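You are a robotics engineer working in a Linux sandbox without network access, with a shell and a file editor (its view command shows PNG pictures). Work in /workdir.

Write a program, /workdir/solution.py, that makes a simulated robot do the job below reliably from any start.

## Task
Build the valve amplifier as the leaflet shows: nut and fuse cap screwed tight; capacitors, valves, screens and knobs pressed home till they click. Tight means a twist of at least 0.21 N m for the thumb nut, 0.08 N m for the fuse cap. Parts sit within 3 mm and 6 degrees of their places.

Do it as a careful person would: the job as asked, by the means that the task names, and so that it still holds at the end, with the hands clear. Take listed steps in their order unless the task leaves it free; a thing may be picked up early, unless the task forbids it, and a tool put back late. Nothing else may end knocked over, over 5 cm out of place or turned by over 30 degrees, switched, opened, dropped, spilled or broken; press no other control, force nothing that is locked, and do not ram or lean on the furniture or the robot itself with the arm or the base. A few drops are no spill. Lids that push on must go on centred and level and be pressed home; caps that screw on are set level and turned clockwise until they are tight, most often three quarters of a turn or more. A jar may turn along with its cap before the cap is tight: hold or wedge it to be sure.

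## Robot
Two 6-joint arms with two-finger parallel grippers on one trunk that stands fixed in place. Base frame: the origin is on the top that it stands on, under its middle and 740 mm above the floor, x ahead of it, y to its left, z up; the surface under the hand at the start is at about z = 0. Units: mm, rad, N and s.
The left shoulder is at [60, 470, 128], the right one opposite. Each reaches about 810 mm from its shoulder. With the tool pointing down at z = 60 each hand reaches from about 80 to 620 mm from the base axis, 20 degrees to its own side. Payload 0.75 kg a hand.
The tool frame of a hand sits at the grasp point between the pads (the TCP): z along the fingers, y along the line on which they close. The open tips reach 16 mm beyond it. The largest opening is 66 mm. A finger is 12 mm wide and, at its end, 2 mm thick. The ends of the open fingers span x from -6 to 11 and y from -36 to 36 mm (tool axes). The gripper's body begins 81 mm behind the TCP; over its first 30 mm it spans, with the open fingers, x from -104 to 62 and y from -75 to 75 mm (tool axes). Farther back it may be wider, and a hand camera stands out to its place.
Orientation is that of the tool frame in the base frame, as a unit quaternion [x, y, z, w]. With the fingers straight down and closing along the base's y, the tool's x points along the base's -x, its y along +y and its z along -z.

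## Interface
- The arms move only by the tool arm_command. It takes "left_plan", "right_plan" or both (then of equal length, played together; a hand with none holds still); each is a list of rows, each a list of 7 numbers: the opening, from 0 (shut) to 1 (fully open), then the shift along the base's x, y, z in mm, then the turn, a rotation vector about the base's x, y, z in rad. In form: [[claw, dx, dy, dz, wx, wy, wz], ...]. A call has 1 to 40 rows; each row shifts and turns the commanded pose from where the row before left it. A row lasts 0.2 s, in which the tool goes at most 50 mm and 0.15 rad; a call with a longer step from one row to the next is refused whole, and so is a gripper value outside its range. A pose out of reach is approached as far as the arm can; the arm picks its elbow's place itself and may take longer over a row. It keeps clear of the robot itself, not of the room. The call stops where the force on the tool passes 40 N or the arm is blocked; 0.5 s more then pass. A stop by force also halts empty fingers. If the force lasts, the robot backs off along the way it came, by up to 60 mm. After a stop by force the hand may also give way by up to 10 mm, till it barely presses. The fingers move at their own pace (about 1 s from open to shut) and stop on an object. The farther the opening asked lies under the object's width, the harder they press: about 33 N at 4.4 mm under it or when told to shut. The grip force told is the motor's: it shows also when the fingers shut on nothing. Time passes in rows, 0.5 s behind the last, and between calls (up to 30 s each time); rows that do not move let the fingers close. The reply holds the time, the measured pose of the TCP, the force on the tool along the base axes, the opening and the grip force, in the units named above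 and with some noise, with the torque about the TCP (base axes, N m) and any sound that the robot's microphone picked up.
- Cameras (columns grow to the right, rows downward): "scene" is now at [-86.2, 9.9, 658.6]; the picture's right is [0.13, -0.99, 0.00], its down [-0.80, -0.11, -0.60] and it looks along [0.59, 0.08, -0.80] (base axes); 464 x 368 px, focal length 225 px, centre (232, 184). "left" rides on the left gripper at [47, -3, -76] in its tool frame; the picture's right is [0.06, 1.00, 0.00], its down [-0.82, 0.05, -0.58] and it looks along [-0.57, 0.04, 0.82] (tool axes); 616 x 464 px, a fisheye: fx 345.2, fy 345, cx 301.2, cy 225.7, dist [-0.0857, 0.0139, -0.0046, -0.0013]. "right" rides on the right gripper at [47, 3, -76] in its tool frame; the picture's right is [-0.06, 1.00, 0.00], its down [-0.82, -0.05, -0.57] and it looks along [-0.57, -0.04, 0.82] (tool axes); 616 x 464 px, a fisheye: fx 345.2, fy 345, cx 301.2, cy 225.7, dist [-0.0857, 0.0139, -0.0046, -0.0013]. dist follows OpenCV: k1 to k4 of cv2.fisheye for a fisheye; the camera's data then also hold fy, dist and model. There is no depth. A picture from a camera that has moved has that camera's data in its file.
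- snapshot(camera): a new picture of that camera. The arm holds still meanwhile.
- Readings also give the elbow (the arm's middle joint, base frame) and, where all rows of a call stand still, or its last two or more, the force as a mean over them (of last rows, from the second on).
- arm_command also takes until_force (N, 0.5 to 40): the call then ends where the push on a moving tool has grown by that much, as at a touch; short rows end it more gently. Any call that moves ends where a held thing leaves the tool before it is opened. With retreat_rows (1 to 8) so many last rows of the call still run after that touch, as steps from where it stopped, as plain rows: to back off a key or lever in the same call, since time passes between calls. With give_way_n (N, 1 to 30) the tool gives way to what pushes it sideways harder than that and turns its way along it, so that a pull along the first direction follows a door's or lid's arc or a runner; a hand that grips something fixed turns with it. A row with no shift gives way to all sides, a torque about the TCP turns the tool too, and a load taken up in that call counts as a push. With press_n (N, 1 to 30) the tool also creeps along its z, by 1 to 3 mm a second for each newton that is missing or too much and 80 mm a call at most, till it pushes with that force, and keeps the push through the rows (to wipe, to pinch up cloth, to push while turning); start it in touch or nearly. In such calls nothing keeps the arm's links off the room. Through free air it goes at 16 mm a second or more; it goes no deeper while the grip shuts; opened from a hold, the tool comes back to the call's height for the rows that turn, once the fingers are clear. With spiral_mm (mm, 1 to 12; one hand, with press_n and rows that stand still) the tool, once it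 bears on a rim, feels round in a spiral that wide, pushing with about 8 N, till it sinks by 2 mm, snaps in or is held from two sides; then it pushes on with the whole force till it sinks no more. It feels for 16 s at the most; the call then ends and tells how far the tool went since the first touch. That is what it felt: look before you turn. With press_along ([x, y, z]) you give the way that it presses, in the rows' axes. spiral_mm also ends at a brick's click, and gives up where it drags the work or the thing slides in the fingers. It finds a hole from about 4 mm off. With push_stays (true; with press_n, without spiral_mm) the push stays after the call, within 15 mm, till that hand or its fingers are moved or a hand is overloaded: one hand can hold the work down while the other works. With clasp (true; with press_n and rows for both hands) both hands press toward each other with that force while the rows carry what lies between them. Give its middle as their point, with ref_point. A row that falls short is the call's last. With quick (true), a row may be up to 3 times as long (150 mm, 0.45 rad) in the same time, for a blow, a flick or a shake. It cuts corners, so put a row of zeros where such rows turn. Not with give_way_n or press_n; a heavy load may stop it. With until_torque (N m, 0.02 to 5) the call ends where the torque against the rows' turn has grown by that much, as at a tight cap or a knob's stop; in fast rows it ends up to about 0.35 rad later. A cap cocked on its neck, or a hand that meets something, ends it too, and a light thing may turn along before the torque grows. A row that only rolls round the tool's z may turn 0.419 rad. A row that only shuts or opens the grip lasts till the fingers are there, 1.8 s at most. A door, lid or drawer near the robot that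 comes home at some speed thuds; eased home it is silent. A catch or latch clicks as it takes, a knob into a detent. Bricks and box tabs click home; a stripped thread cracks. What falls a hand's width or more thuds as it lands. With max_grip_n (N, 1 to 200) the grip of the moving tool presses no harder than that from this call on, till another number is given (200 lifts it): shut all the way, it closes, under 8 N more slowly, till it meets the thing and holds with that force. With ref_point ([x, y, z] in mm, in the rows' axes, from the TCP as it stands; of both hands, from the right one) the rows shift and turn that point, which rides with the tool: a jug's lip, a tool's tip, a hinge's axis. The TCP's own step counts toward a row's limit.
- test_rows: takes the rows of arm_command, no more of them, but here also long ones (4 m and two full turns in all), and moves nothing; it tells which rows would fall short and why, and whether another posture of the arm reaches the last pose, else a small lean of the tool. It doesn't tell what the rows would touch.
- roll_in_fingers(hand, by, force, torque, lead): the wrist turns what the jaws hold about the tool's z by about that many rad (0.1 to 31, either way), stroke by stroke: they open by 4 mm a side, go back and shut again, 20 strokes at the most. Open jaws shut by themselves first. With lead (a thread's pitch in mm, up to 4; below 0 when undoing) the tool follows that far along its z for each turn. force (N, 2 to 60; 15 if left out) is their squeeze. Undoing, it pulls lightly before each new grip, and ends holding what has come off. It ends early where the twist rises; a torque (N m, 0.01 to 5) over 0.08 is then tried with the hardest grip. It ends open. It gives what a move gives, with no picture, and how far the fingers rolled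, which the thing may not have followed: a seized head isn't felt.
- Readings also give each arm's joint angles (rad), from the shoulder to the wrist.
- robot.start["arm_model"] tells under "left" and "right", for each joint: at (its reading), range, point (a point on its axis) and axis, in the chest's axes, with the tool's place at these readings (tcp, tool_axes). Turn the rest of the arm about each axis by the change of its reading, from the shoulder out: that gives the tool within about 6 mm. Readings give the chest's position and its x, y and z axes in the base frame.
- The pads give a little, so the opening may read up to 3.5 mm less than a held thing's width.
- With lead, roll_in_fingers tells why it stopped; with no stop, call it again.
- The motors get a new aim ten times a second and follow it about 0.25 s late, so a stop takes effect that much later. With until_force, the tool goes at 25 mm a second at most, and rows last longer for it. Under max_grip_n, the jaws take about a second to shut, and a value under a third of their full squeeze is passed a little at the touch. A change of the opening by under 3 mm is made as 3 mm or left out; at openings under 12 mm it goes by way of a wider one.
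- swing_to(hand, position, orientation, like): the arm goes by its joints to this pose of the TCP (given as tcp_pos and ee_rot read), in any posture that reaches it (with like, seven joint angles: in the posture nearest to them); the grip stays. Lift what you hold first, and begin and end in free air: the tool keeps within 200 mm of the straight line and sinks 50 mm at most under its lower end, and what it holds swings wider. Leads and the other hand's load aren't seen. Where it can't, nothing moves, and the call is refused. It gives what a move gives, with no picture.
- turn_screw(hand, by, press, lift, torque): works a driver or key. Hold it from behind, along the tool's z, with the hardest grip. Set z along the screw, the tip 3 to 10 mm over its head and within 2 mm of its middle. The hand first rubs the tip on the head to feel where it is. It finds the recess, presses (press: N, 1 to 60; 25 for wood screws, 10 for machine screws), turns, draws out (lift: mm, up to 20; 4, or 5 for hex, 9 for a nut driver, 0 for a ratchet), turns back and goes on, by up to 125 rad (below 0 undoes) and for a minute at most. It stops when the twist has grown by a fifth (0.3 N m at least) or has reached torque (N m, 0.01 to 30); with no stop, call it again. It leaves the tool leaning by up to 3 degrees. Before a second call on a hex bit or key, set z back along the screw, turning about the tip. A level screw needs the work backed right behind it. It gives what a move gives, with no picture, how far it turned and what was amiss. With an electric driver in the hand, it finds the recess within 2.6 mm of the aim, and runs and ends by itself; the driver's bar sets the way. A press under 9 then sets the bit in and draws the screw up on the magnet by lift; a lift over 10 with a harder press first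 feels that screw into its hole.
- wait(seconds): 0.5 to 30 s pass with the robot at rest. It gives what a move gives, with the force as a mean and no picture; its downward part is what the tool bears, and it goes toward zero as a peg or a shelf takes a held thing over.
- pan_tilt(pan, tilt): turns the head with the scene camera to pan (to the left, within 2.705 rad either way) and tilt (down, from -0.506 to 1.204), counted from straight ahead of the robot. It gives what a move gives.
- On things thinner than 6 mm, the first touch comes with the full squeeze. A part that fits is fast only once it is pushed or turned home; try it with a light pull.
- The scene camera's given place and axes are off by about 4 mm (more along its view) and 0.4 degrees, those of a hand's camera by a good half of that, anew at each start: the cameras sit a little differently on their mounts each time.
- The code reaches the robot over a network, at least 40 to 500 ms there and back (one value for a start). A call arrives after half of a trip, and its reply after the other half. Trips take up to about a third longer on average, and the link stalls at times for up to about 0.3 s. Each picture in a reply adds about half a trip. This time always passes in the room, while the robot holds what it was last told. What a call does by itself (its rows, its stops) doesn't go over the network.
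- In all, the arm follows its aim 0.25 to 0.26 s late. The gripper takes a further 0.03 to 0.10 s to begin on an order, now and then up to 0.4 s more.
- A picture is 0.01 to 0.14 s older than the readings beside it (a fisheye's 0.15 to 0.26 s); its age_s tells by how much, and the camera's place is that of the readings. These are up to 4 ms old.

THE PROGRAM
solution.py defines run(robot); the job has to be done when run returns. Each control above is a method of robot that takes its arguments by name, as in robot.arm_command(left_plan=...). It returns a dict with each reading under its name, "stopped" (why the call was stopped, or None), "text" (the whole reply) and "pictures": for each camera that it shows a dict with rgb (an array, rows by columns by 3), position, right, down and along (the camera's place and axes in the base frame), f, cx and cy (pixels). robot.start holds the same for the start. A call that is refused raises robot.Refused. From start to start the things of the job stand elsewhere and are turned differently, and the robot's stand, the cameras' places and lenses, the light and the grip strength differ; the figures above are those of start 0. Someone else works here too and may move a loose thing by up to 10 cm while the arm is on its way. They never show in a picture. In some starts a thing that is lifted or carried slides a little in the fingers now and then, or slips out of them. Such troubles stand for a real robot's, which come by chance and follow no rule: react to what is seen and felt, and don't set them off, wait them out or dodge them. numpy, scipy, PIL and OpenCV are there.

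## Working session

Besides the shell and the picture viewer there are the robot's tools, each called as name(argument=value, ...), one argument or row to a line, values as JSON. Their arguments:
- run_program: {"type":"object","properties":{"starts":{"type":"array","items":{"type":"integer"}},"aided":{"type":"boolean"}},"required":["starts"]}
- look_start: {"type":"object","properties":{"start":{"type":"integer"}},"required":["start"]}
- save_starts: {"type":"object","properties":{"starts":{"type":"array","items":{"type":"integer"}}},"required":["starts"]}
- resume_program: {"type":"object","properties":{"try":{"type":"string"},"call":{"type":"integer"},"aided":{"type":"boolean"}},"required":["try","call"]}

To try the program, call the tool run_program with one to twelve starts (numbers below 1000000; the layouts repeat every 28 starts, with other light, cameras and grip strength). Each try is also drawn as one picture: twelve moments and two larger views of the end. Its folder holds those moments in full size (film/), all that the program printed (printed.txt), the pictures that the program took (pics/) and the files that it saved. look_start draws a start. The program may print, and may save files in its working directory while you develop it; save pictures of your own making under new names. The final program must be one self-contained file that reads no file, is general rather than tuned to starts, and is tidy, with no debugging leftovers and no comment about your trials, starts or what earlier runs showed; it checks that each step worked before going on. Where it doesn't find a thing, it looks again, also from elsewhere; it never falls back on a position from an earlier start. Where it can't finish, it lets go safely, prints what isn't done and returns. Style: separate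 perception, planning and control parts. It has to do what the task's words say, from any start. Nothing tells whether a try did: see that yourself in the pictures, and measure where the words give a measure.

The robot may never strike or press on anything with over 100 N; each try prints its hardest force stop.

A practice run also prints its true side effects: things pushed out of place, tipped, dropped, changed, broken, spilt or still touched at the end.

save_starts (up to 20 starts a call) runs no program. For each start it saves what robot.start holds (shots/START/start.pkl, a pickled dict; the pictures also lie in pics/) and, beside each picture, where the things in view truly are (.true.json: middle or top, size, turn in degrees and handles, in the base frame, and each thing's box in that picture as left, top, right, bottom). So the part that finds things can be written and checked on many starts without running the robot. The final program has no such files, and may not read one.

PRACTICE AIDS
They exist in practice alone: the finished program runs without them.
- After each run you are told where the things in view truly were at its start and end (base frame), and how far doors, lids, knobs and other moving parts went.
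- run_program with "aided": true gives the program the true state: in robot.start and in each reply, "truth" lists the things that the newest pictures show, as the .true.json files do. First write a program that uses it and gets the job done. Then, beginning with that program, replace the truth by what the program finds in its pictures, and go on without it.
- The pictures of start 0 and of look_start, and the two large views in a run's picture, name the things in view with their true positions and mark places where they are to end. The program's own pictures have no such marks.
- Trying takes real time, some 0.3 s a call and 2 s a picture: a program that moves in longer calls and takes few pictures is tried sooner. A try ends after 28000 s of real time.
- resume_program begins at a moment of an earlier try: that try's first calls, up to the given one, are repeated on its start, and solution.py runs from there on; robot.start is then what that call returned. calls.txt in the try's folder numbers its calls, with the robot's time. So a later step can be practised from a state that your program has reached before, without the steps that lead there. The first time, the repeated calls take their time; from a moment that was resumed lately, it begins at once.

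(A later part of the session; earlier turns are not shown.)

run_program(
  starts=[308,309,310,313,315,316,317,318,319,320],
  aided=true,
)

```text
start 308: the program ran to its end; ended at 931 s after 451 calls; force stops 2, the hardest at 40 N; side effects: none; picture: runs/019_start308/film.png
truly, at the start (base frame, mm): amplifier chassis middle [348.0, 50.0, 46.0], turned -90.0 degrees; ring transformer middle [306.0, 281.0, 15.0], turned -163.0 degrees; clamp disc middle [333.0, 503.0, 6.0], turned -27.0 degrees; fuse middle [368.0, -166.0, 20.0], turned -111.0 degrees; thumb nut middle [416.0, -222.0, 7.0], turned 70.0 degrees; blue capacitor middle [147.0, 90.0, 15.0], turned -35.0 degrees; blue capacitor middle [451.0, -152.0, 15.0], turned 165.0 degrees; red rectifier valve middle [221.0, -144.0, 13.0], turned 112.0 degrees; large black valve middle [598.0, 454.0, 16.0], turned 178.0 degrees; large black valve middle [409.0, 277.0, 16.0], turned 124.0 degrees; small green valve middle [514.0, 365.0, 10.0], turned -3.0 degrees; valve screen middle [107.0, -8.0, 15.0], turned 62.0 degrees; small green valve middle [358.0, -254.0, 10.0], turned -146.0 degrees; valve screen middle [171.0, 355.0, 15.0], turned -126.0 degrees; small green valve middle [223.0, 435.0, 10.0], turned 142.0 degrees; valve screen middle [537.0, -204.0, 15.0], turned 108.0 degrees
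truly, at the end (base frame, mm): amplifier chassis middle [348.0, 50.0, 46.0], turned -90.0 degrees; ring transformer middle [407.0, 158.0, 55.0], turned 167.0 degrees; clamp disc middle [407.0, 159.0, 75.0], turned 80.0 degrees; thumb nut middle [408.0, 158.0, 88.0], turned 83.0 degrees; blue capacitor middle [410.0, 5.0, 64.0], turned -87.0 degrees; blue capacitor middle [410.0, 70.0, 63.0], turned 128.0 degrees; red rectifier valve middle [221.0, -144.0, 13.0], turned 112.0 degrees; large black valve middle [598.0, 454.0, 16.0], turned 178.0 degrees; large black valve middle [409.0, 277.0, 16.0], turned 124.0 degrees; small green valve middle [514.0, 365.0, 10.0], turned -3.0 degrees; valve screen middle [107.0, -8.0, 15.0], turned 62.0 degrees; small green valve middle [358.0, -254.0, 10.0], turned -146.0 degrees; valve screen middle [171.0, 355.0, 15.0], turned -126.0 degrees; small green valve middle [223.0, 435.0, 10.0], turned 142.0 degrees; valve screen middle [537.0, -204.0, 15.0], turned 108.0 degrees; red knob middle [109.0, -203.0, 10.0], turned -157.0 degrees
GIVEN UP the capacitor does not click home
Stopped, since the capacitor does not click home. Not done: C2, V2, V3, V4, screen V2, screen V3, screen V4, V1, V5, V6, GAIN, TONE, LEVEL.

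start 309: the program ran to its end; ended at 1822 s after 946 calls; force stops 0; side effects: none; picture: runs/019_start309/film.png
truly, at the start (base frame, mm): amplifier chassis middle [320.0, 61.0, 46.0], turned 10.0 degrees; ring transformer middle [298.0, 507.0, 15.0], turned 96.0 degrees; clamp disc middle [413.0, 263.0, 6.0], turned 0.0 degrees; fuse middle [288.0, -119.0, 20.0], turned -74.0 degrees; thumb nut middle [610.0, -238.0, 7.0], turned -95.0 degrees; blue capacitor middle [366.0, -101.0, 15.0], turned -103.0 degrees; blue capacitor middle [424.0, -223.0, 15.0], turned 45.0 degrees; red rectifier valve middle [442.0, -109.0, 13.0], turned 154.0 degrees; large black valve middle [409.0, 403.0, 16.0], turned 58.0 degrees; large black valve middle [266.0, 421.0, 16.0], turned 41.0 degrees; small green valve middle [141.0, 249.0, 10.0], turned -150.0 degrees; valve screen middle [245.0, -255.0, 15.0], turned 72.0 degrees; small green valve middle [438.0, -330.0, 10.0], turned -46.0 degrees; valve screen middle [548.0, 383.0, 15.0], turned 5.0 degrees; small green valve middle [322.0, 259.0, 10.0], turned 51.0 degrees; valve screen middle [530.0, -339.0, 15.0], turned 77.0 degrees
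truly, at the end (base frame, mm): amplifier chassis middle [320.0, 62.0, 46.0], turned 10.0 degrees; ring transformer middle [203.0, 102.0, 55.0], turned 22.0 degrees; clamp disc middle [203.0, 103.0, 75.0], turned 67.0 degrees; thumb nut middle [203.0, 102.0, 88.0], turned -33.0 degrees; blue capacitor middle [289.0, 119.0, 63.0], turned -19.0 degrees; blue capacitor middle [353.0, 130.0, 63.0], turned -12.0 degrees; red rectifier valve middle [189.0, 33.0, 71.0], turned -28.0 degrees; large black valve middle [399.0, 69.0, 80.0], turned -35.0 degrees; large black valve middle [454.0, 79.0, 80.0], turned -35.0 degrees; small green valve middle [242.0, 42.0, 63.0], turned -136.0 degrees; valve screen middle [242.0, 42.0, 66.0], turned 89.0 degrees; valve screen middle [293.0, 51.0, 66.0], turned 54.0 degrees; small green valve middle [293.0, 51.0, 63.0], turned -21.0 degrees; valve screen middle [344.0, 60.0, 66.0], turned -154.0 degrees; red knob middle [262.0, -15.0, 50.0], turned -90.0 degrees; blue knob middle [331.0, -3.0, 50.0], turned -146.0 degrees
The amplifier is built.

start 310: the program ran to its end; ended at 1208 s after 626 calls; force stops 2, the hardest at 40 N; side effects: none; picture: runs/019_start310/film.png
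truly, at the start (base frame, mm): amplifier chassis middle [296.0, 2.0, 46.0], turned -83.0 degrees; ring transformer middle [98.0, 308.0, 15.0], turned -132.0 degrees; clamp disc middle [218.0, 265.0, 6.0], turned -173.0 degrees; fuse middle [224.0, -241.0, 20.0], turned -85.0 degrees; thumb nut middle [435.0, -318.0, 7.0], turned 104.0 degrees; blue capacitor middle [428.0, -236.0, 15.0], turned 24.0 degrees; blue capacitor middle [276.0, -402.0, 15.0], turned -41.0 degrees; red rectifier valve middle [351.0, -270.0, 13.0], turned 119.0 degrees; large black valve middle [382.0, 226.0, 16.0], turned -6.0 degrees; large black valve middle [507.0, 326.0, 16.0], turned -33.0 degrees; small green valve middle [321.0, 411.0, 10.0], turned 141.0 degrees; valve screen middle [87.0, -189.0, 15.0], turned -27.0 degrees; small green valve middle [113.0, -256.0, 10.0], turned -57.0 degrees; valve screen middle [103.0, 26.0, 15.0], turned -146.0 degrees; small green valve middle [530.0, 253.0, 10.0], turned 91.0 degrees; valve screen middle [279.0, -327.0, 15.0], turned 76.0 degrees
truly, at the end (base frame, mm): amplifier chassis middle [296.0, 2.0, 46.0], turned -83.0 degrees; ring transformer middle [342.0, 117.0, 55.0], turned -164.0 degrees; clamp disc middle [342.0, 118.0, 75.0], turned -53.0 degrees; thumb nut middle [342.0, 117.0, 88.0], turned 173.0 degrees; blue capacitor middle [355.0, 30.0, 63.0], turned 5.0 degrees; blue capacitor middle [363.0, -35.0, 63.0], turned 149.0 degrees; red rectifier valve middle [351.0, -270.0, 13.0], turned 119.0 degrees; large black valve middle [382.0, 226.0, 16.0], turned -6.0 degrees; large black valve middle [507.0, 326.0, 16.0], turned -33.0 degrees; small green valve middle [293.0, -22.0, 63.0], turned 18.0 degrees; valve screen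 middle [87.0, -189.0, 15.0], turned -27.0 degrees; small green valve middle [287.0, 29.0, 63.0], turned -161.0 degrees; valve screen middle [280.0, 81.0, 66.0], turned 169.0 degrees; small green valve middle [280.0, 81.0, 63.0], turned -37.0 degrees; valve screen middle [279.0, -327.0, 15.0], turned 76.0 degrees; red knob middle [44.0, -267.0, 10.0], turned 62.0 degrees
GIVEN UP the valve screen does not click home
Stopped, since the valve screen does not click home. Not done: screen V2, screen V3, screen V4, V1, V5, V6, GAIN, TONE, LEVEL.

start 313: the program ran to its end; ended at 953 s after 385 calls; force stops 0; side effects: none; picture: runs/019_start313/film.png
truly, at the start (base frame, mm): amplifier chassis middle [379.0, 64.0, 46.0], turned -86.0 degrees; ring transformer middle [550.0, 350.0, 15.0], turned 9.0 degrees; clamp disc middle [345.0, 311.0, 6.0], turned 82.0 degrees; fuse middle [307.0, -145.0, 20.0], turned -94.0 degrees; thumb nut middle [226.0, -127.0, 7.0], turned -131.0 degrees; blue capacitor middle [254.0, -204.0, 15.0], turned 101.0 degrees; blue capacitor middle [376.0, -252.0, 15.0], turned 41.0 degrees; red rectifier valve middle [406.0, -169.0, 13.0], turned 88.0 degrees; large black valve middle [163.0, 222.0, 16.0], turned 6.0 degrees; large black valve middle [251.0, 444.0, 16.0], turned 71.0 degrees; small green valve middle [343.0, 402.0, 10.0], turned -152.0 degrees; valve screen middle [277.0, -287.0, 15.0], turned 134.0 degrees; small green valve middle [544.0, -341.0, 10.0], turned -22.0 degrees; valve screen middle [495.0, 445.0, 15.0], turned 11.0 degrees; small green valve middle [237.0, 347.0, 10.0], turned 106.0 degrees; valve screen middle [449.0, -292.0, 15.0], turned 93.0 degrees
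truly, at the end (base frame, mm): amplifier chassis middle [379.0, 64.0, 46.0], turned -86.0 degrees; ring transformer middle [431.0, 176.0, 55.0], turned -39.0 degrees; clamp disc middle [431.0, 176.0, 75.0], turned 24.0 degrees; fuse middle [448.0, -50.0, 56.0], turned -76.0 degrees; thumb nut middle [431.0, 176.0, 88.0], turned -106.0 degrees; blue capacitor middle [254.0, -204.0, 15.0], turned 101.0 degrees; blue capacitor middle [376.0, -252.0, 15.0], turned 41.0 degrees; red rectifier valve middle [406.0, -169.0, 13.0], turned 88.0 degrees; large black valve middle [163.0, 222.0, 16.0], turned 6.0 degrees; large black valve middle [251.0, 444.0, 16.0], turned 71.0 degrees; small green valve middle [343.0, 402.0, 10.0], turned -152.0 degrees; valve screen middle [277.0, -287.0, 15.0], turned 134.0 degrees; small green valve middle [544.0, -341.0, 10.0], turned -22.0 degrees; valve screen middle [495.0, 445.0, 15.0], turned 11.0 degrees; small green valve middle [237.0, 347.0, 10.0], turned 106.0 degrees; valve screen middle [449.0, -292.0, 15.0], turned 93.0 degrees
GIVEN UP no fuse cap is to be seen where a hand gets at it
Stopped, since no fuse cap is to be seen where a hand gets at it. Not done: fuse cap, C1, C2, V2, V3, V4, screen V2, screen V3, screen V4, V1, V5, V6, GAIN, TONE, LEVEL.

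start 315: the program ran to its end; ended at 209 s after 74 calls; force stops 0; side effects: none; picture: runs/019_start315/film.png
truly, at the start (base frame, mm): amplifier chassis middle [269.0, 96.0, 46.0], turned -177.0 degrees; ring transformer middle [162.0, 290.0, 15.0], turned 5.0 degrees; clamp disc middle [607.0, 351.0, 6.0], turned 113.0 degrees; fuse middle [237.0, -79.0, 20.0], turned -104.0 degrees; thumb nut middle [398.0, -95.0, 7.0], turned -96.0 degrees; blue capacitor middle [391.0, -179.0, 15.0], turned 39.0 degrees; blue capacitor middle [335.0, -86.0, 15.0], turned -102.0 degrees; red rectifier valve middle [638.0, -228.0, 13.0], turned 16.0 degrees; large black valve middle [509.0, 459.0, 16.0], turned -121.0 degrees; large black valve middle [292.0, 381.0, 16.0], turned 154.0 degrees; small green valve middle [413.0, 257.0, 10.0], turned 11.0 degrees; valve screen middle [118.0, -289.0, 15.0], turned 64.0 degrees; small green valve middle [543.0, -188.0, 10.0], turned -90.0 degrees; valve screen middle [528.0, 364.0, 15.0], turned 109.0 degrees; small green valve middle [347.0, 291.0, 10.0], turned -147.0 degrees; valve screen middle [294.0, -340.0, 15.0], turned 143.0 degrees
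truly, at the end (base frame, mm): amplifier chassis middle [269.0, 96.0, 46.0], turned -177.0 degrees; ring transformer middle [380.0, 42.0, 55.0], turned -85.0 degrees; clamp disc middle [607.0, 351.0, 6.0], turned 113.0 degrees; fuse middle [237.0, -79.0, 20.0], turned -104.0 degrees; thumb nut middle [398.0, -95.0, 7.0], turned -96.0 degrees; blue capacitor middle [391.0, -179.0, 15.0], turned 39.0 degrees; blue capacitor middle [335.0, -86.0, 15.0], turned -102.0 degrees; red rectifier valve middle [638.0, -228.0, 13.0], turned 16.0 degrees; large black valve middle [509.0, 459.0, 16.0], turned -121.0 degrees; large black valve middle [292.0, 381.0, 16.0], turned 154.0 degrees; small green valve middle [413.0, 257.0, 10.0], turned 11.0 degrees; valve screen middle [118.0, -289.0, 15.0], turned 64.0 degrees; small green valve middle [543.0, -188.0, 10.0], turned -90.0 degrees; valve screen middle [528.0, 364.0, 15.0], turned 109.0 degrees; small green valve middle [347.0, 291.0, 10.0], turned -147.0 degrees; valve screen middle [294.0, -340.0, 15.0], turned 143.0 degrees
GIVEN UP the ring transformer does not go all the way down
Stopped, since the ring transformer does not go all the way down. Not done: transformer, clamp disc, thumb nut, fuse, fuse cap, C1, C2, V2, V3, V4, screen V2, screen V3, screen V4, V1, V5, V6, GAIN, TONE, LEVEL.

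start 316: the program ran to its end; ended at 1744 s after 864 calls; force stops 1, the hardest at 40 N; side effects: none; picture: runs/019_start316/film.png
truly, at the start (base frame, mm): amplifier chassis middle [348.0, 50.0, 46.0], turned -90.0 degrees; ring transformer middle [406.0, 318.0, 15.0], turned -49.0 degrees; clamp disc middle [128.0, 179.0, 6.0], turned -34.0 degrees; fuse middle [267.0, -154.0, 20.0], turned -57.0 degrees; thumb nut middle [475.0, -302.0, 7.0], turned -67.0 degrees; blue capacitor middle [181.0, -155.0, 15.0], turned -72.0 degrees; blue capacitor middle [87.0, -185.0, 15.0], turned -97.0 degrees; red rectifier valve middle [459.0, -180.0, 13.0], turned -172.0 degrees; large black valve middle [307.0, 306.0, 16.0], turned -96.0 degrees; large black valve middle [397.0, 428.0, 16.0], turned 69.0 degrees; small green valve middle [236.0, 476.0, 10.0], turned -170.0 degrees; valve screen middle [205.0, -46.0, 15.0], turned -69.0 degrees; small green valve middle [220.0, -284.0, 10.0], turned -126.0 degrees; valve screen middle [219.0, 397.0, 15.0], turned -125.0 degrees; small green valve middle [481.0, 214.0, 10.0], turned 113.0 degrees; valve screen middle [554.0, -244.0, 15.0], turned -145.0 degrees
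truly, at the end (base frame, mm): amplifier chassis middle [349.0, 53.0, 46.0], turned -91.0 degrees; ring transformer middle [410.0, 160.0, 55.0], turned -95.0 degrees; clamp disc middle [410.0, 161.0, 75.0], turned -54.0 degrees; thumb nut middle [410.0, 160.0, 88.0], turned -15.0 degrees; blue capacitor middle [411.0, 72.0, 63.0], turned -22.0 degrees; blue capacitor middle [410.0, 7.0, 63.0], turned -10.0 degrees; red rectifier valve middle [345.0, 187.0, 71.0], turned -135.0 degrees; large black valve middle [341.0, -26.0, 80.0], turned 45.0 degrees; large black valve middle [341.0, -82.0, 80.0], turned -27.0 degrees; valve screen middle [344.0, 133.0, 66.0], turned -119.0 degrees; valve screen middle [343.0, 81.0, 66.0], turned 49.0 degrees; valve screen middle [342.0, 29.0, 66.0], turned -162.0 degrees; red knob middle [284.0, 124.0, 50.0], turned -172.0 degrees; blue knob middle [516.0, 431.0, 10.0], turned -97.0 degrees; yellow knob middle [348.0, -163.0, 10.0], turned 19.0 degrees; fuse cap middle [409.0, -66.0, 64.0], turned -157.0 degrees
GIVEN UP the part has slipped out of the fingers
Stopped, since the part has slipped out of the fingers. Not done: GAIN, TONE, LEVEL.

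start 317: the program ran to its end; ended at 1422 s after 647 calls; force stops 2, the hardest at 41 N; side effects: none; picture: runs/019_start317/film.png
truly, at the start (base frame, mm): amplifier chassis middle [235.0, 74.0, 46.0], turned 2.0 degrees; ring transformer middle [358.0, 274.0, 15.0], turned -121.0 degrees; clamp disc middle [225.0, 264.0, 6.0], turned 164.0 degrees; fuse middle [363.0, -186.0, 20.0], turned -126.0 degrees; thumb nut middle [437.0, -277.0, 7.0], turned -100.0 degrees; blue capacitor middle [468.0, -48.0, 15.0], turned 93.0 degrees; blue capacitor middle [501.0, -140.0, 15.0], turned 6.0 degrees; red rectifier valve middle [160.0, -121.0, 13.0], turned -1.0 degrees; large black valve middle [599.0, 378.0, 16.0], turned 14.0 degrees; large black valve middle [389.0, 366.0, 16.0], turned -147.0 degrees; small green valve middle [295.0, 434.0, 10.0], turned -71.0 degrees; valve screen middle [263.0, -292.0, 15.0], turned 71.0 degrees; small green valve middle [327.0, -92.0, 10.0], turned 103.0 degrees; valve screen middle [495.0, 385.0, 15.0], turned -54.0 degrees; small green valve middle [494.0, 198.0, 10.0], turned 121.0 degrees; valve screen middle [421.0, -143.0, 15.0], turned -90.0 degrees
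truly, at the end (base frame, mm): amplifier chassis middle [234.0, 76.0, 46.0], turned 3.0 degrees; ring transformer middle [124.0, 131.0, 55.0], turned -171.0 degrees; clamp disc middle [124.0, 132.0, 75.0], turned 137.0 degrees; thumb nut middle [123.0, 131.0, 88.0], turned -138.0 degrees; blue capacitor middle [211.0, 137.0, 63.0], turned -100.0 degrees; blue capacitor middle [276.0, 140.0, 63.0], turned -29.0 degrees; red rectifier valve middle [160.0, -121.0, 13.0], turned -1.0 degrees; large black valve middle [599.0, 378.0, 16.0], turned 14.0 degrees; large black valve middle [389.0, 366.0, 16.0], turned -147.0 degrees; small green valve middle [258.0, 71.0, 63.0], turned -67.0 degrees; valve screen middle [263.0, -292.0, 15.0], turned 71.0 degrees; small green valve middle [154.0, 67.0, 63.0], turned -23.0 degrees; valve screen middle [495.0, 385.0, 15.0], turned -54.0 degrees; small green valve middle [206.0, 69.0, 63.0], turned 52.0 degrees; valve screen middle [154.0, 66.0, 66.0], turned 3.0 degrees; red knob middle [208.0, -271.0, 10.0], turned -133.0 degrees
GIVEN UP the valve screen does not click home
Stopped, since the valve screen does not click home. Not done: screen V2, screen V3, screen V4, V1, V5, V6, GAIN, TONE, LEVEL.

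start 318: the program ran to its end; ended at 1351 s after 643 calls; force stops 0; side effects: none; picture: runs/019_start318/film.png
truly, at the start (base frame, mm): amplifier chassis middle [291.0, 70.0, 46.0], turned 2.0 degrees; ring transformer middle [422.0, 300.0, 15.0], turned -106.0 degrees; clamp disc middle [256.0, 338.0, 6.0], turned 168.0 degrees; fuse middle [333.0, -92.0, 20.0], turned -60.0 degrees; thumb nut middle [660.0, -237.0, 7.0], turned -7.0 degrees; blue capacitor middle [189.0, -123.0, 15.0], turned 70.0 degrees; blue capacitor middle [308.0, -236.0, 15.0], turned -115.0 degrees; red rectifier valve middle [428.0, -100.0, 13.0], turned -41.0 degrees; large black valve middle [316.0, 482.0, 16.0], turned 118.0 degrees; large black valve middle [420.0, 384.0, 16.0], turned -4.0 degrees; small green valve middle [658.0, 318.0, 10.0], turned 173.0 degrees; valve screen middle [103.0, -289.0, 15.0], turned 53.0 degrees; small green valve middle [470.0, -241.0, 10.0], turned -57.0 degrees; valve screen middle [72.0, 142.0, 15.0], turned 39.0 degrees; small green valve middle [339.0, 277.0, 10.0], turned 22.0 degrees; valve screen middle [577.0, -248.0, 15.0], turned 164.0 degrees
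truly, at the end (base frame, mm): amplifier chassis middle [288.0, 78.0, 46.0], turned 5.0 degrees; ring transformer middle [175.0, 129.0, 55.0], turned -145.0 degrees; clamp disc middle [176.0, 129.0, 75.0], turned 135.0 degrees; thumb nut middle [175.0, 128.0, 88.0], turned 104.0 degrees; blue capacitor middle [262.0, 138.0, 63.0], turned 120.0 degrees; blue capacitor middle [327.0, 143.0, 63.0], turned -81.0 degrees; red rectifier valve middle [428.0, -100.0, 13.0], turned -41.0 degrees; large black valve middle [316.0, 482.0, 16.0], turned 118.0 degrees; large black valve middle [420.0, 384.0, 16.0], turned -4.0 degrees; valve screen middle [103.0, -289.0, 15.0], turned 53.0 degrees; small green valve middle [260.0, 69.0, 63.0], turned -11.0 degrees; valve screen middle [72.0, 142.0, 15.0], turned 39.0 degrees; small green valve middle [208.0, 65.0, 63.0], turned -25.0 degrees; valve screen middle [577.0, -248.0, 15.0], turned 164.0 degrees; red knob middle [281.0, -153.0, 10.0], turned 173.0 degrees; yellow knob middle [405.0, -383.0, 10.0], turned 17.0 degrees
GIVEN UP no green valve is to be seen where a hand gets at it
Stopped, since no green valve is to be seen where a hand gets at it. Not done: V4, screen V2, screen V3, screen V4, V1, V5, V6, GAIN, TONE, LEVEL.

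start 319: the program ran to its end; ended at 1320 s after 659 calls; force stops 1, the hardest at 40 N; side effects: none; picture: runs/019_start319/film.png
truly, at the start (base frame, mm): amplifier chassis middle [348.0, 50.0, 46.0], turned -90.0 degrees; ring transformer middle [340.0, 392.0, 15.0], turned -168.0 degrees; clamp disc middle [320.0, 262.0, 6.0], turned 81.0 degrees; fuse middle [385.0, -164.0, 20.0], turned -110.0 degrees; thumb nut middle [213.0, -71.0, 7.0], turned -103.0 degrees; blue capacitor middle [562.0, -236.0, 15.0], turned -149.0 degrees; blue capacitor middle [273.0, -159.0, 15.0], turned 166.0 degrees; red rectifier valve middle [284.0, -278.0, 13.0], turned 142.0 degrees; large black valve middle [578.0, 339.0, 16.0], turned -52.0 degrees; large black valve middle [388.0, 501.0, 16.0], turned -150.0 degrees; small green valve middle [89.0, 91.0, 10.0], turned -11.0 degrees; valve screen middle [479.0, 35.0, 15.0], turned 97.0 degrees; small green valve middle [211.0, -247.0, 10.0], turned -62.0 degrees; valve screen middle [158.0, 335.0, 15.0], turned 76.0 degrees; small green valve middle [495.0, 331.0, 10.0], turned 122.0 degrees; valve screen middle [103.0, -117.0, 15.0], turned -133.0 degrees
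truly, at the end (base frame, mm): amplifier chassis middle [347.0, 49.0, 46.0], turned -90.0 degrees; ring transformer middle [407.0, 157.0, 55.0], turned 139.0 degrees; clamp disc middle [407.0, 158.0, 75.0], turned 55.0 degrees; thumb nut middle [408.0, 157.0, 88.0], turned -162.0 degrees; blue capacitor middle [408.0, 4.0, 63.0], turned -31.0 degrees; blue capacitor middle [409.0, 69.0, 63.0], turned -70.0 degrees; red rectifier valve middle [284.0, -278.0, 13.0], turned 142.0 degrees; large black valve middle [578.0, 339.0, 16.0], turned -52.0 degrees; large black valve middle [388.0, 501.0, 16.0], turned -150.0 degrees; small green valve middle [341.0, 130.0, 63.0], turned -66.0 degrees; valve screen middle [341.0, 130.0, 66.0], turned -19.0 degrees; small green valve middle [341.0, 26.0, 63.0], turned -16.0 degrees; valve screen middle [158.0, 335.0, 15.0], turned 76.0 degrees; small green valve middle [341.0, 78.0, 63.0], turned 21.0 degrees; valve screen middle [341.0, 78.0, 66.0], turned -97.0 degrees; red knob middle [466.0, -292.0, 10.0], turned -34.0 degrees
GIVEN UP the valve screen does not click home
Stopped, since the valve screen does not click home. Not done: screen V3, screen V4, V1, V5, V6, GAIN, TONE, LEVEL.

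start 320: the program ran to its end; ended at 518 s after 228 calls; force stops 0; side effects: none; picture: runs/019_start320/film.png
truly, at the start (base frame, mm): amplifier chassis middle [200.0, 192.0, 46.0], turned 2.0 degrees; ring transformer middle [306.0, 457.0, 15.0], turned 42.0 degrees; clamp disc middle [242.0, 372.0, 6.0], turned 84.0 degrees; fuse middle [229.0, -4.0, 20.0], turned -97.0 degrees; thumb nut middle [347.0, -245.0, 7.0], turned 11.0 degrees; blue capacitor middle [435.0, 208.0, 15.0], turned 135.0 degrees; blue capacitor middle [202.0, -238.0, 15.0], turned 147.0 degrees; red rectifier valve middle [403.0, -20.0, 13.0], turned 121.0 degrees; large black valve middle [627.0, 432.0, 16.0], turned -108.0 degrees; large black valve middle [238.0, 558.0, 16.0], turned -43.0 degrees; small green valve middle [451.0, 94.0, 10.0], turned 129.0 degrees; valve screen middle [445.0, -251.0, 15.0], turned 0.0 degrees; small green valve middle [135.0, 14.0, 10.0], turned 28.0 degrees; valve screen middle [393.0, 405.0, 15.0], turned 144.0 degrees; small green valve middle [469.0, 298.0, 10.0], turned -153.0 degrees; valve screen middle [461.0, 0.0, 15.0], turned 107.0 degrees
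truly, at the end (base frame, mm): amplifier chassis middle [200.0, 192.0, 46.0], turned 2.0 degrees; ring transformer middle [90.0, 248.0, 55.0], turned -38.0 degrees; clamp disc middle [90.0, 249.0, 75.0], turned 35.0 degrees; fuse middle [322.0, 245.0, 53.0], turned 150.0 degrees; thumb nut middle [90.0, 248.0, 88.0], turned 6.0 degrees; blue capacitor middle [435.0, 208.0, 15.0], turned 135.0 degrees; blue capacitor middle [202.0, -238.0, 15.0], turned 147.0 degrees; red rectifier valve middle [403.0, -20.0, 13.0], turned 121.0 degrees; large black valve middle [627.0, 432.0, 16.0], turned -108.0 degrees; large black valve middle [238.0, 558.0, 16.0], turned -43.0 degrees; small green valve middle [451.0, 94.0, 10.0], turned 129.0 degrees; valve screen middle [445.0, -251.0, 15.0], turned 0.0 degrees; small green valve middle [135.0, 14.0, 10.0], turned 28.0 degrees; valve screen middle [393.0, 405.0, 15.0], turned 144.0 degrees; small green valve middle [469.0, 298.0, 10.0], turned -153.0 degrees; valve screen middle [461.0, 0.0, 15.0], turned 107.0 degrees
GIVEN UP the fuse does not go all the way down
Stopped, since the fuse does not go all the way down. Not done: fuse, fuse cap, C1, C2, V2, V3, V4, screen V2, screen V3, screen V4, V1, V5, V6, GAIN, TONE, LEVEL.
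```

```bash
cd /workdir/dev; cat > t40.py <<'E'
import re,sys,glob
for run in sys.argv[1:]:
    print('####',run)
    line=''
    for l in open(f'/workdir/runs/{run}/notes.txt'):
        m=re.match(r'\[(\d+) (\d+)s\] (.*)',l.strip())
        if not m: continue
        n,t,s=m.groups();s=re.sub(r'\s+',' ',s).replace('[ ','[').replace(' ]',']').strip()
        vec=[[float(x) for x in v.split()] for v in re.findall(r'\[([-0-9. e+]+)\]',s)]
        if s.startswith('====='):
            if line: print(line)
            line=f'{s[6:]}@{n}:'
        elif s.startswith('plan'): line+=' |'+s.split()[1][0]+s.split()[2]
        elif s.startswith('look'):
            f=float(s.split('fit ')[1].split()[0])
            if f<0.3: line+=' L%.2f'%f
        elif s.startswith('track'):
            if float(s.split()[1])<0.7: line+=' tr'+s.split()[1]
        elif s.startswith('in hand'):
            if max(map(abs,vec[0]))>2.5: line+=' H(%.0f,%.0f,%.0f°)'%(vec[0][0],vec[0][2],vec[0][4])
        elif s.startswith('peck'): line+=' p%.1f'%vec[0][2]
        elif s.startswith('seen'): line+='>%.1f'%vec[0][2]
        elif s.startswith('SPIRAL'): line+=' SPI'
        elif s.startswith('ON TOP'): line+=' TOP'
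        elif s.startswith('down'): line+=' d%.1f/%.0f'%(vec[0][2],vec[1][2])
        elif s.startswith('push'): line+=' %s:%.1f/%.0f'%(s.split()[1],vec[0][2],vec[1][2])
        elif 'heard' in s: line+=' <'+s.split('heard: ')[1].split()[0].upper()+'>'
        elif s.startswith('TROUBLE'): line+=' T(%s %s)'%(n,s[8:60])
        elif s.startswith('GIVEN'): line+=' GIVENUP'
        elif s.startswith('TIGHT'): line+=' '+s
        elif s.startswith('search'): line+=' search'+('0' if s.endswith('[]') else '')
        elif s.startswith('TRAVEL'): line+=' TS'
        elif 'passed its limit' in s: line+=' FS'
        elif 'left the' in s: line+=' SLIP'
    print(line)
E
python3 t40.py 019_start{308,309,310,313,315}
```

```text
#### 019_start308
transformer@53: |l0 p-7.8 d0.2/5
clamp disc@71: |l0 p-6.1 d1.4/7
thumb nut@89: |r0 |l0 p-4.3>-5.6 TIGHT 38.24
fuse@208: |r0 p-6.9 d1.2/3
fuse cap@230: |l0 |r0 p-3.6>-3.1 TIGHT 20.85
C1@315: |r36 |l0 p-0.8 p0.0 p-1.0 T(362 the left hand does not get where it is to be) |l-10 p-7.3 d1.5/11 8:1.5/12 14:1.3/17 <SNAP> 20:0.5/19
C2@398: |l43 |l-10 p-6.9 d2.0/6 8:2.0/1 14:1.8/11 20:1.3/18 TOP d2.8/2 14:1.9/18 20:1.9/26 26:1.9/28 FS 31:2.3/3 FS 36:2.7/4 T(447 the capacitor does not click home) GIVENUP
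#### 019_start309
transformer@51: |l0 p-5.9 d1.7/6
clamp disc@73: |l0 p-5.7 d1.4/11
thumb nut@94: |r-20 |l0 tr0.56 tr0.57 tr0.68 tr0.52 tr0.52 p-2.0 tr0.49>-0.8 p-5.8 tr0.66>-5.7 TIGHT 38.42
fuse@212: |l-20 p-6.8 d1.0/9
fuse cap@234: |l0 p-1.7>-2.5 TIGHT 21.44
C1@304: |r50 |l0 tr0.52 tr0.54 tr0.60 tr0.56 tr0.66 tr0.54 tr0.53 p-5.9 d0.6/7 8:0.5/10 14:0.3/18 <SNAP> 20:-0.6/22
C2@349: |r43 |l0 tr0.67 p-2.1 tr0.59 tr0.56>-2.4 d2.7/4 8:1.5/5 14:1.3/12 <SNAP> 20:0.2/15
V2@389: |l43 |l0 p-6.0 d2.2/8 8:2.1/12 14:1.9/15 20:1.8/20 <SNAP> 26:1.1/32
V3@429: |l50 |l0 p-6.8 d2.0/12 8:2.0/13 14:2.1/17 <SNAP> 20:1.0/23
V4@468: |r-48 |l0 p-5.0>-5.7 d3.3/14 8:3.3/13 14:3.2/19 <SNAP> 20:2.2/23
screen V2@509: |r43 |r0 p-0.4 p-5.9 d1.1/8 8:0.7/16 <SNAP> 14:-0.6/19
screen V3@556: |l-61 |l0 p-5.9 d2.7/11 8:2.8/11 14:1.8/16 TOP d2.6/8 14:2.4/17 <SNAP> 20:1.6/22
screen V4@603: |r50 |l0 H(-3,2,-0°) p-6.3 d2.6/11 8:2.4/14 <SNAP> 14:1.3/19
V1@653: |r-61 |r0 p-6.2 d-0.9/6 8:-1.0/13 14:-1.2/20 <SNAP> 20:-2.0/25
V5@693: |l43 |l0 p-6.9 d1.3/7 8:1.1/14 14:0.9/18 <SNAP> 20:-0.3/22
V6@734: |l-61 |l0 H(4,-0,1°) p4.7 p5.0 p4.6 p4.7 p4.7 SPI p3.2 p4.8 p4.3 p4.7 p4.6 p4.4 SPI p5.1 T(822 the black valve does not go into its place) |l-10 tr0.00 tr0.00 tr0.61 tr0.00 tr0.00 p-2.1 tr0.00 tr0.00>-2.1 p-5.1 tr0.00 tr0.00>-5.2 d0.5/3 8:-1.0/5 14:-1.1/18 <SNAP> 20:-2.3/17
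GAIN@866: |r0 p-6.2 d2.3/3 8:1.5/4 14:-0.8/12 20:-1.0/19 <SNAP>
TONE@893: |l0 H(-3,1,0°) p-4.0>-4.8 d-0.6/3 8:-0.7/9 <SNAP> 14:-1.9/19
LEVEL@921: |r-10 p-3.9>-3.4 d-0.3/5 8:-0.5/4 14:-0.8/18 20:-0.9/20 <SNAP>
#### 019_start310
transformer@51: |l0 T(60 the fingers do not get down beside the ring transfor) L-0.82 L-0.84 search T(71 the ring transformer is not where it was) |l10 p-6.0 d2.3/-0
clamp disc@93: |l0 p-7.7 d2.2/15
thumb nut@112: |r0 |l0 p-6.0 TIGHT 37.55
fuse@221: |r0 p-5.7 d1.9/12
fuse cap@245: |l0 |r0 p-1.8>-1.6 p-0.3 p-1.2 p-1.9>-2.3 TIGHT 21.37
C1@336: |r-48 |l0 p-0.5 p-6.8 d2.1/12 8:1.9/16 <SNAP> 14:0.8/14
C2@381: |r-61 |r0 p-3.8>-3.9 d2.3/6 8:1.8/10 14:1.3/12 <SNAP> 20:0.4/21
V2@423: |l128 |l43 |l0 H(-4,5,-0°) p-4.4>-5.6 d-2.0/3 8:-3.0/13 14:-3.2/18 <SNAP> 20:-4.4/25
V3@481: |r-61 |r0 p-3.5>-2.9 d6.3/-2 8:4.9/0 14:-1.7/11 20:-1.8/23 <SNAP> 26:-3.1/31
V4@524: |l-61 |l0 p-4.9>-5.9 d3.1/12 8:3.1/9 14:3.0/19 <SNAP> 20:2.2/23
screen V2@566: |l-61 |l0 p-5.1>-5.7 d1.2/6 8:0.8/9 14:0.8/18 TOP d1.1/10 14:0.9/17 20:0.9/24 26:0.7/30 FS 31:1.0/2 FS 36:1.5/2 T(622 the valve screen does not click home) GIVENUP
#### 019_start313
transformer@47: |l0 p-7.3 d0.4/7
clamp disc@68: |l0 p-6.8 d1.0/11
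thumb nut@86: |r0 |l0 H(-1,3,-0°) p-5.0>-5.6 TIGHT 38.03
fuse@199: |r-10 p-6.6 d0.7/4
fuse cap@223: T(223 no fuse cap is to be seen where a hand gets at it) search T(252 no fuse cap is to be seen where a hand gets at it) search T(284 no fuse cap is to be seen where a hand gets at it) search T(316 no fuse cap is to be seen where a hand gets at it) search T(350 no fuse cap is to be seen where a hand gets at it) search T(384 no fuse cap is to be seen where a hand gets at it) GIVENUP
#### 019_start315
transformer@53: |l0 p-5.3>-5.5 d10.3/0 d5.3/1 T(70 the ring transformer does not go all the way down) GIVENUP
```

```bash
cd /workdir/dev; python3 t40.py 019_start{316,317,318,319,320}
```

```text
#### 019_start316
transformer@49: |l0 H(-0,-3,-0°) p-6.1 d1.3/6
clamp disc@67: |l0 p-4.6>-4.4 d1.4/9
thumb nut@90: |r0 |l0 p-5.9>-6.0 TIGHT 37.91
fuse@194: |r0 p-2.9>-3.2 d1.4/8
fuse cap@219: |l0 |r0 p1.1 p-2.4>-2.9 TIGHT 22.23
C1@301: |r-61 |l0 p-6.3 d1.7/11 8:1.7/8 14:1.6/15 <SNAP> 20:1.0/20
C2@340: |r-55 |l-10 p-7.1 d1.9/8 8:1.9/12 14:1.7/18 <SNAP> 20:0.2/24
V2@381: |l128 |l43 |l0 p-7.5 d-2.0/5 8:-2.1/12 14:-2.2/20 <SNAP> 20:-3.1/26
V3@430: |r-55 |l0 H(-1,4,0°) p-3.9>-4.4 d-0.7/2 8:-2.0/5 14:-2.4/16 20:-2.8/22 <SNAP> 26:-3.5/28
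V4@471: |l-55 |l0 p-7.7 d1.3/3 8:1.2/12 14:1.2/18 <SNAP> 20:0.3/21
screen V2@510: |r-61 |l0 p-5.2>-5.4 d1.9/11 8:1.8/11 14:1.8/19 TOP d2.4/14 14:1.8/16 <SNAP> 20:1.2/27
screen V3@564: |l-48 |l0 p-5.6 d2.7/9 8:2.5/13 14:1.7/18 TOP d2.9/15 <SNAP> 14:1.8/18
screen V4@610: |r-105 |r-61 |l0 p-6.8>-6.8 d2.1/11 8:1.9/12 <SNAP> 14:0.8/21
V1@669: |r-105 SLIP T(678 the part has slipped out of the fingers) search |r90 |r50 |l0 tr0.67 p-7.8 d0.6/10 8:0.5/11 14:0.4/19 20:0.5/24 <SNAP> 26:-0.8/33
V5@739: |l-48 |r0 p-7.8 d1.1/9 8:1.0/17 14:0.7/19 <SNAP> 20:-0.3/26
V6@778: |l-48 |r0 p-6.3 d-1.1/6 8:-1.2/10 14:-1.4/19 <SNAP> 20:-2.5/21
GAIN@817: |r-20 p-1.0 p-9.3 d-0.6/4 8:-0.7/9 14:-0.7/13 20:-4.5/16 TOP d1.6/6 14:0.5/13 20:-0.2/20 26:-0.5/25 FS 31:-0.3/5 <SNAP> 36:-18.6/23 SLIP T(860 the part has slipped out of the fingers) GIVENUP
#### 019_start317
transformer@53: |l0 p-5.9 d0.9/11
clamp disc@72: |l0 p-6.7 d0.3/10
thumb nut@94: |r20 |l0 p-3.7>-5.1 TIGHT 38.12
fuse@204: |r28 T(222 the right hand does not get where it is to be) |r-28 T(242 the right arm does not reach that far) |r28 p-2.1>-1.7 p-16.4 d-1.4/4
fuse cap@281: |l0 p-2.2>-2.2 p-0.8 p-2.5>-2.8 TIGHT 22.51
C1@365: |r-61 |l-10 p-6.6 d1.9/15 8:1.9/12 14:1.8/15 <SNAP> 20:0.6/19
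C2@407: |r-105 |l43 |l0 p-5.9 d1.4/8 8:-0.9/6 <SNAP> 14:-1.9/17
V2@460: |r-48 |r0 H(-0,3,-0°) p-5.7 d-0.9/3 8:-2.7/4 14:-2.9/19 <SNAP> 20:-4.1/23
V3@500: |l-90 |l-55 |l0 p-5.8 d0.9/9 8:0.9/12 14:0.8/17 20:0.7/22 <SNAP> 26:-0.1/27
V4@554: |l43 |l0 p-5.8 d0.2/8 8:0.0/14 14:-0.1/19 20:-0.2/23 <SNAP> 26:-1.2/28
screen V2@592: |r-61 |r0 p-8.6 d0.3/0 8:0.1/8 14:0.1/21 TOP d1.5/7 14:1.5/21 20:1.4/28 26:1.4/25 FS 31:1.5/3 36:1.2/31 FS T(643 the valve screen does not click home) GIVENUP
#### 019_start318
transformer@49: |l0 SLIP T(57 the part has slipped out of the fingers) search |l10 p-7.5 d0.6/6
clamp disc@84: |l0 p-5.6 d1.1/13
thumb nut@103: |r-28 |l0 p-4.1>-5.0 TIGHT 38.28
fuse@202: |l-20 p-6.6 d0.8/9
fuse cap@224: |l0 p-1.6>-2.1 p0.0 p-0.1 p0.4 p-0.3 SPI p-3.8>-2.8 tr0.00 tr0.00 TIGHT 22.50
C1@325: |r43 |l0 p-4.8>-5.5 d1.2/8 8:1.2/10 14:1.2/16 <SNAP> 20:0.2/19
C2@365: |r-55 |l0 H(-1,4,-0°) p-5.8 d1.3/11 8:1.1/13 14:1.1/19 <SNAP> 20:0.5/23
V2@407: |l43 |l0 p-7.2 d0.6/8 8:0.5/14 14:0.4/19 20:0.4/23 <SNAP> 26:-0.2/31
V3@445: |r43 |l0 p-6.7 d1.7/13 8:1.7/12 14:1.7/17 <SNAP> 20:0.6/21
V4@489: T(489 no green valve is to be seen where a hand gets at it) search T(518 no green valve is to be seen where a hand gets at it) search T(548 no green valve is to be seen where a hand gets at it) search T(578 no green valve is to be seen where a hand gets at it) search T(612 no green valve is to be seen where a hand gets at it) search T(642 no green valve is to be seen where a hand gets at it) GIVENUP
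#### 019_start319
transformer@53: |l0 p-4.6>-4.4 d1.3/3
clamp disc@75: |l0 p-6.8 d1.5/13
thumb nut@95: |l0 p-5.0>-5.1 TIGHT 38.11
fuse@199: |r0 p-3.9>-4.1 d1.4/4
fuse cap@227: |l0 |r0 p-2.0>-2.5 tr0.67 TIGHT 22.60
C1@311: |r-55 |l0 H(-1,9,-0°) p-6.8 d2.0/12 8:2.0/15 <SNAP> 14:0.9/18
C2@351: |r-55 |r-10 p-6.7 d1.7/6 8:1.6/8 14:1.2/18 <SNAP> 20:-0.3/22
V2@395: |l105 |l43 |l0 H(-2,5,0°) p-5.3>-5.6 d0.2/3 8:-2.3/6 14:-2.5/17 20:-2.6/23 <SNAP> 26:-3.6/28
V3@448: |l-105 |l-48 |l0 H(0,4,0°) p-2.6>-3.5 d3.5/7 8:-1.9/2 14:-2.3/17 <SNAP> 20:-3.2/25
V4@499: |r-61 |l0 H(-1,4,0°) p-7.2 d-1.6/6 8:-1.7/16 14:-1.8/18 <SNAP> 20:-2.7/26
screen V2@540: |l105 |l43 |l0 p-6.4 d2.2/15 8:2.2/16 14:1.6/19 TOP d2.8/13 <SNAP> 14:1.5/17
screen V3@605: |l43 |l0 p-7.3 d1.5/14 8:1.6/14 14:1.4/20 TOP d1.8/13 14:1.8/18 20:1.7/24 26:1.7/31 31:1.8/38 FS 36:1.7/1 T(655 the valve screen does not click home) GIVENUP
#### 019_start320
transformer@55: |l0 tr0.56 tr0.56 tr0.62 p-5.6 d0.4/4
clamp disc@79: |l0 tr0.62 p-6.5 d-0.5/8
thumb nut@97: |r10 |l0 H(-0,3,0°) p-5.6>-5.7 TIGHT 38.12
fuse@204: |l0 H(-4,4,-3°) p-2.4 H(1,3,-0°)>-5.1 d8.7/19 d8.4/21 T(224 the fuse does not go all the way down) GIVENUP
```

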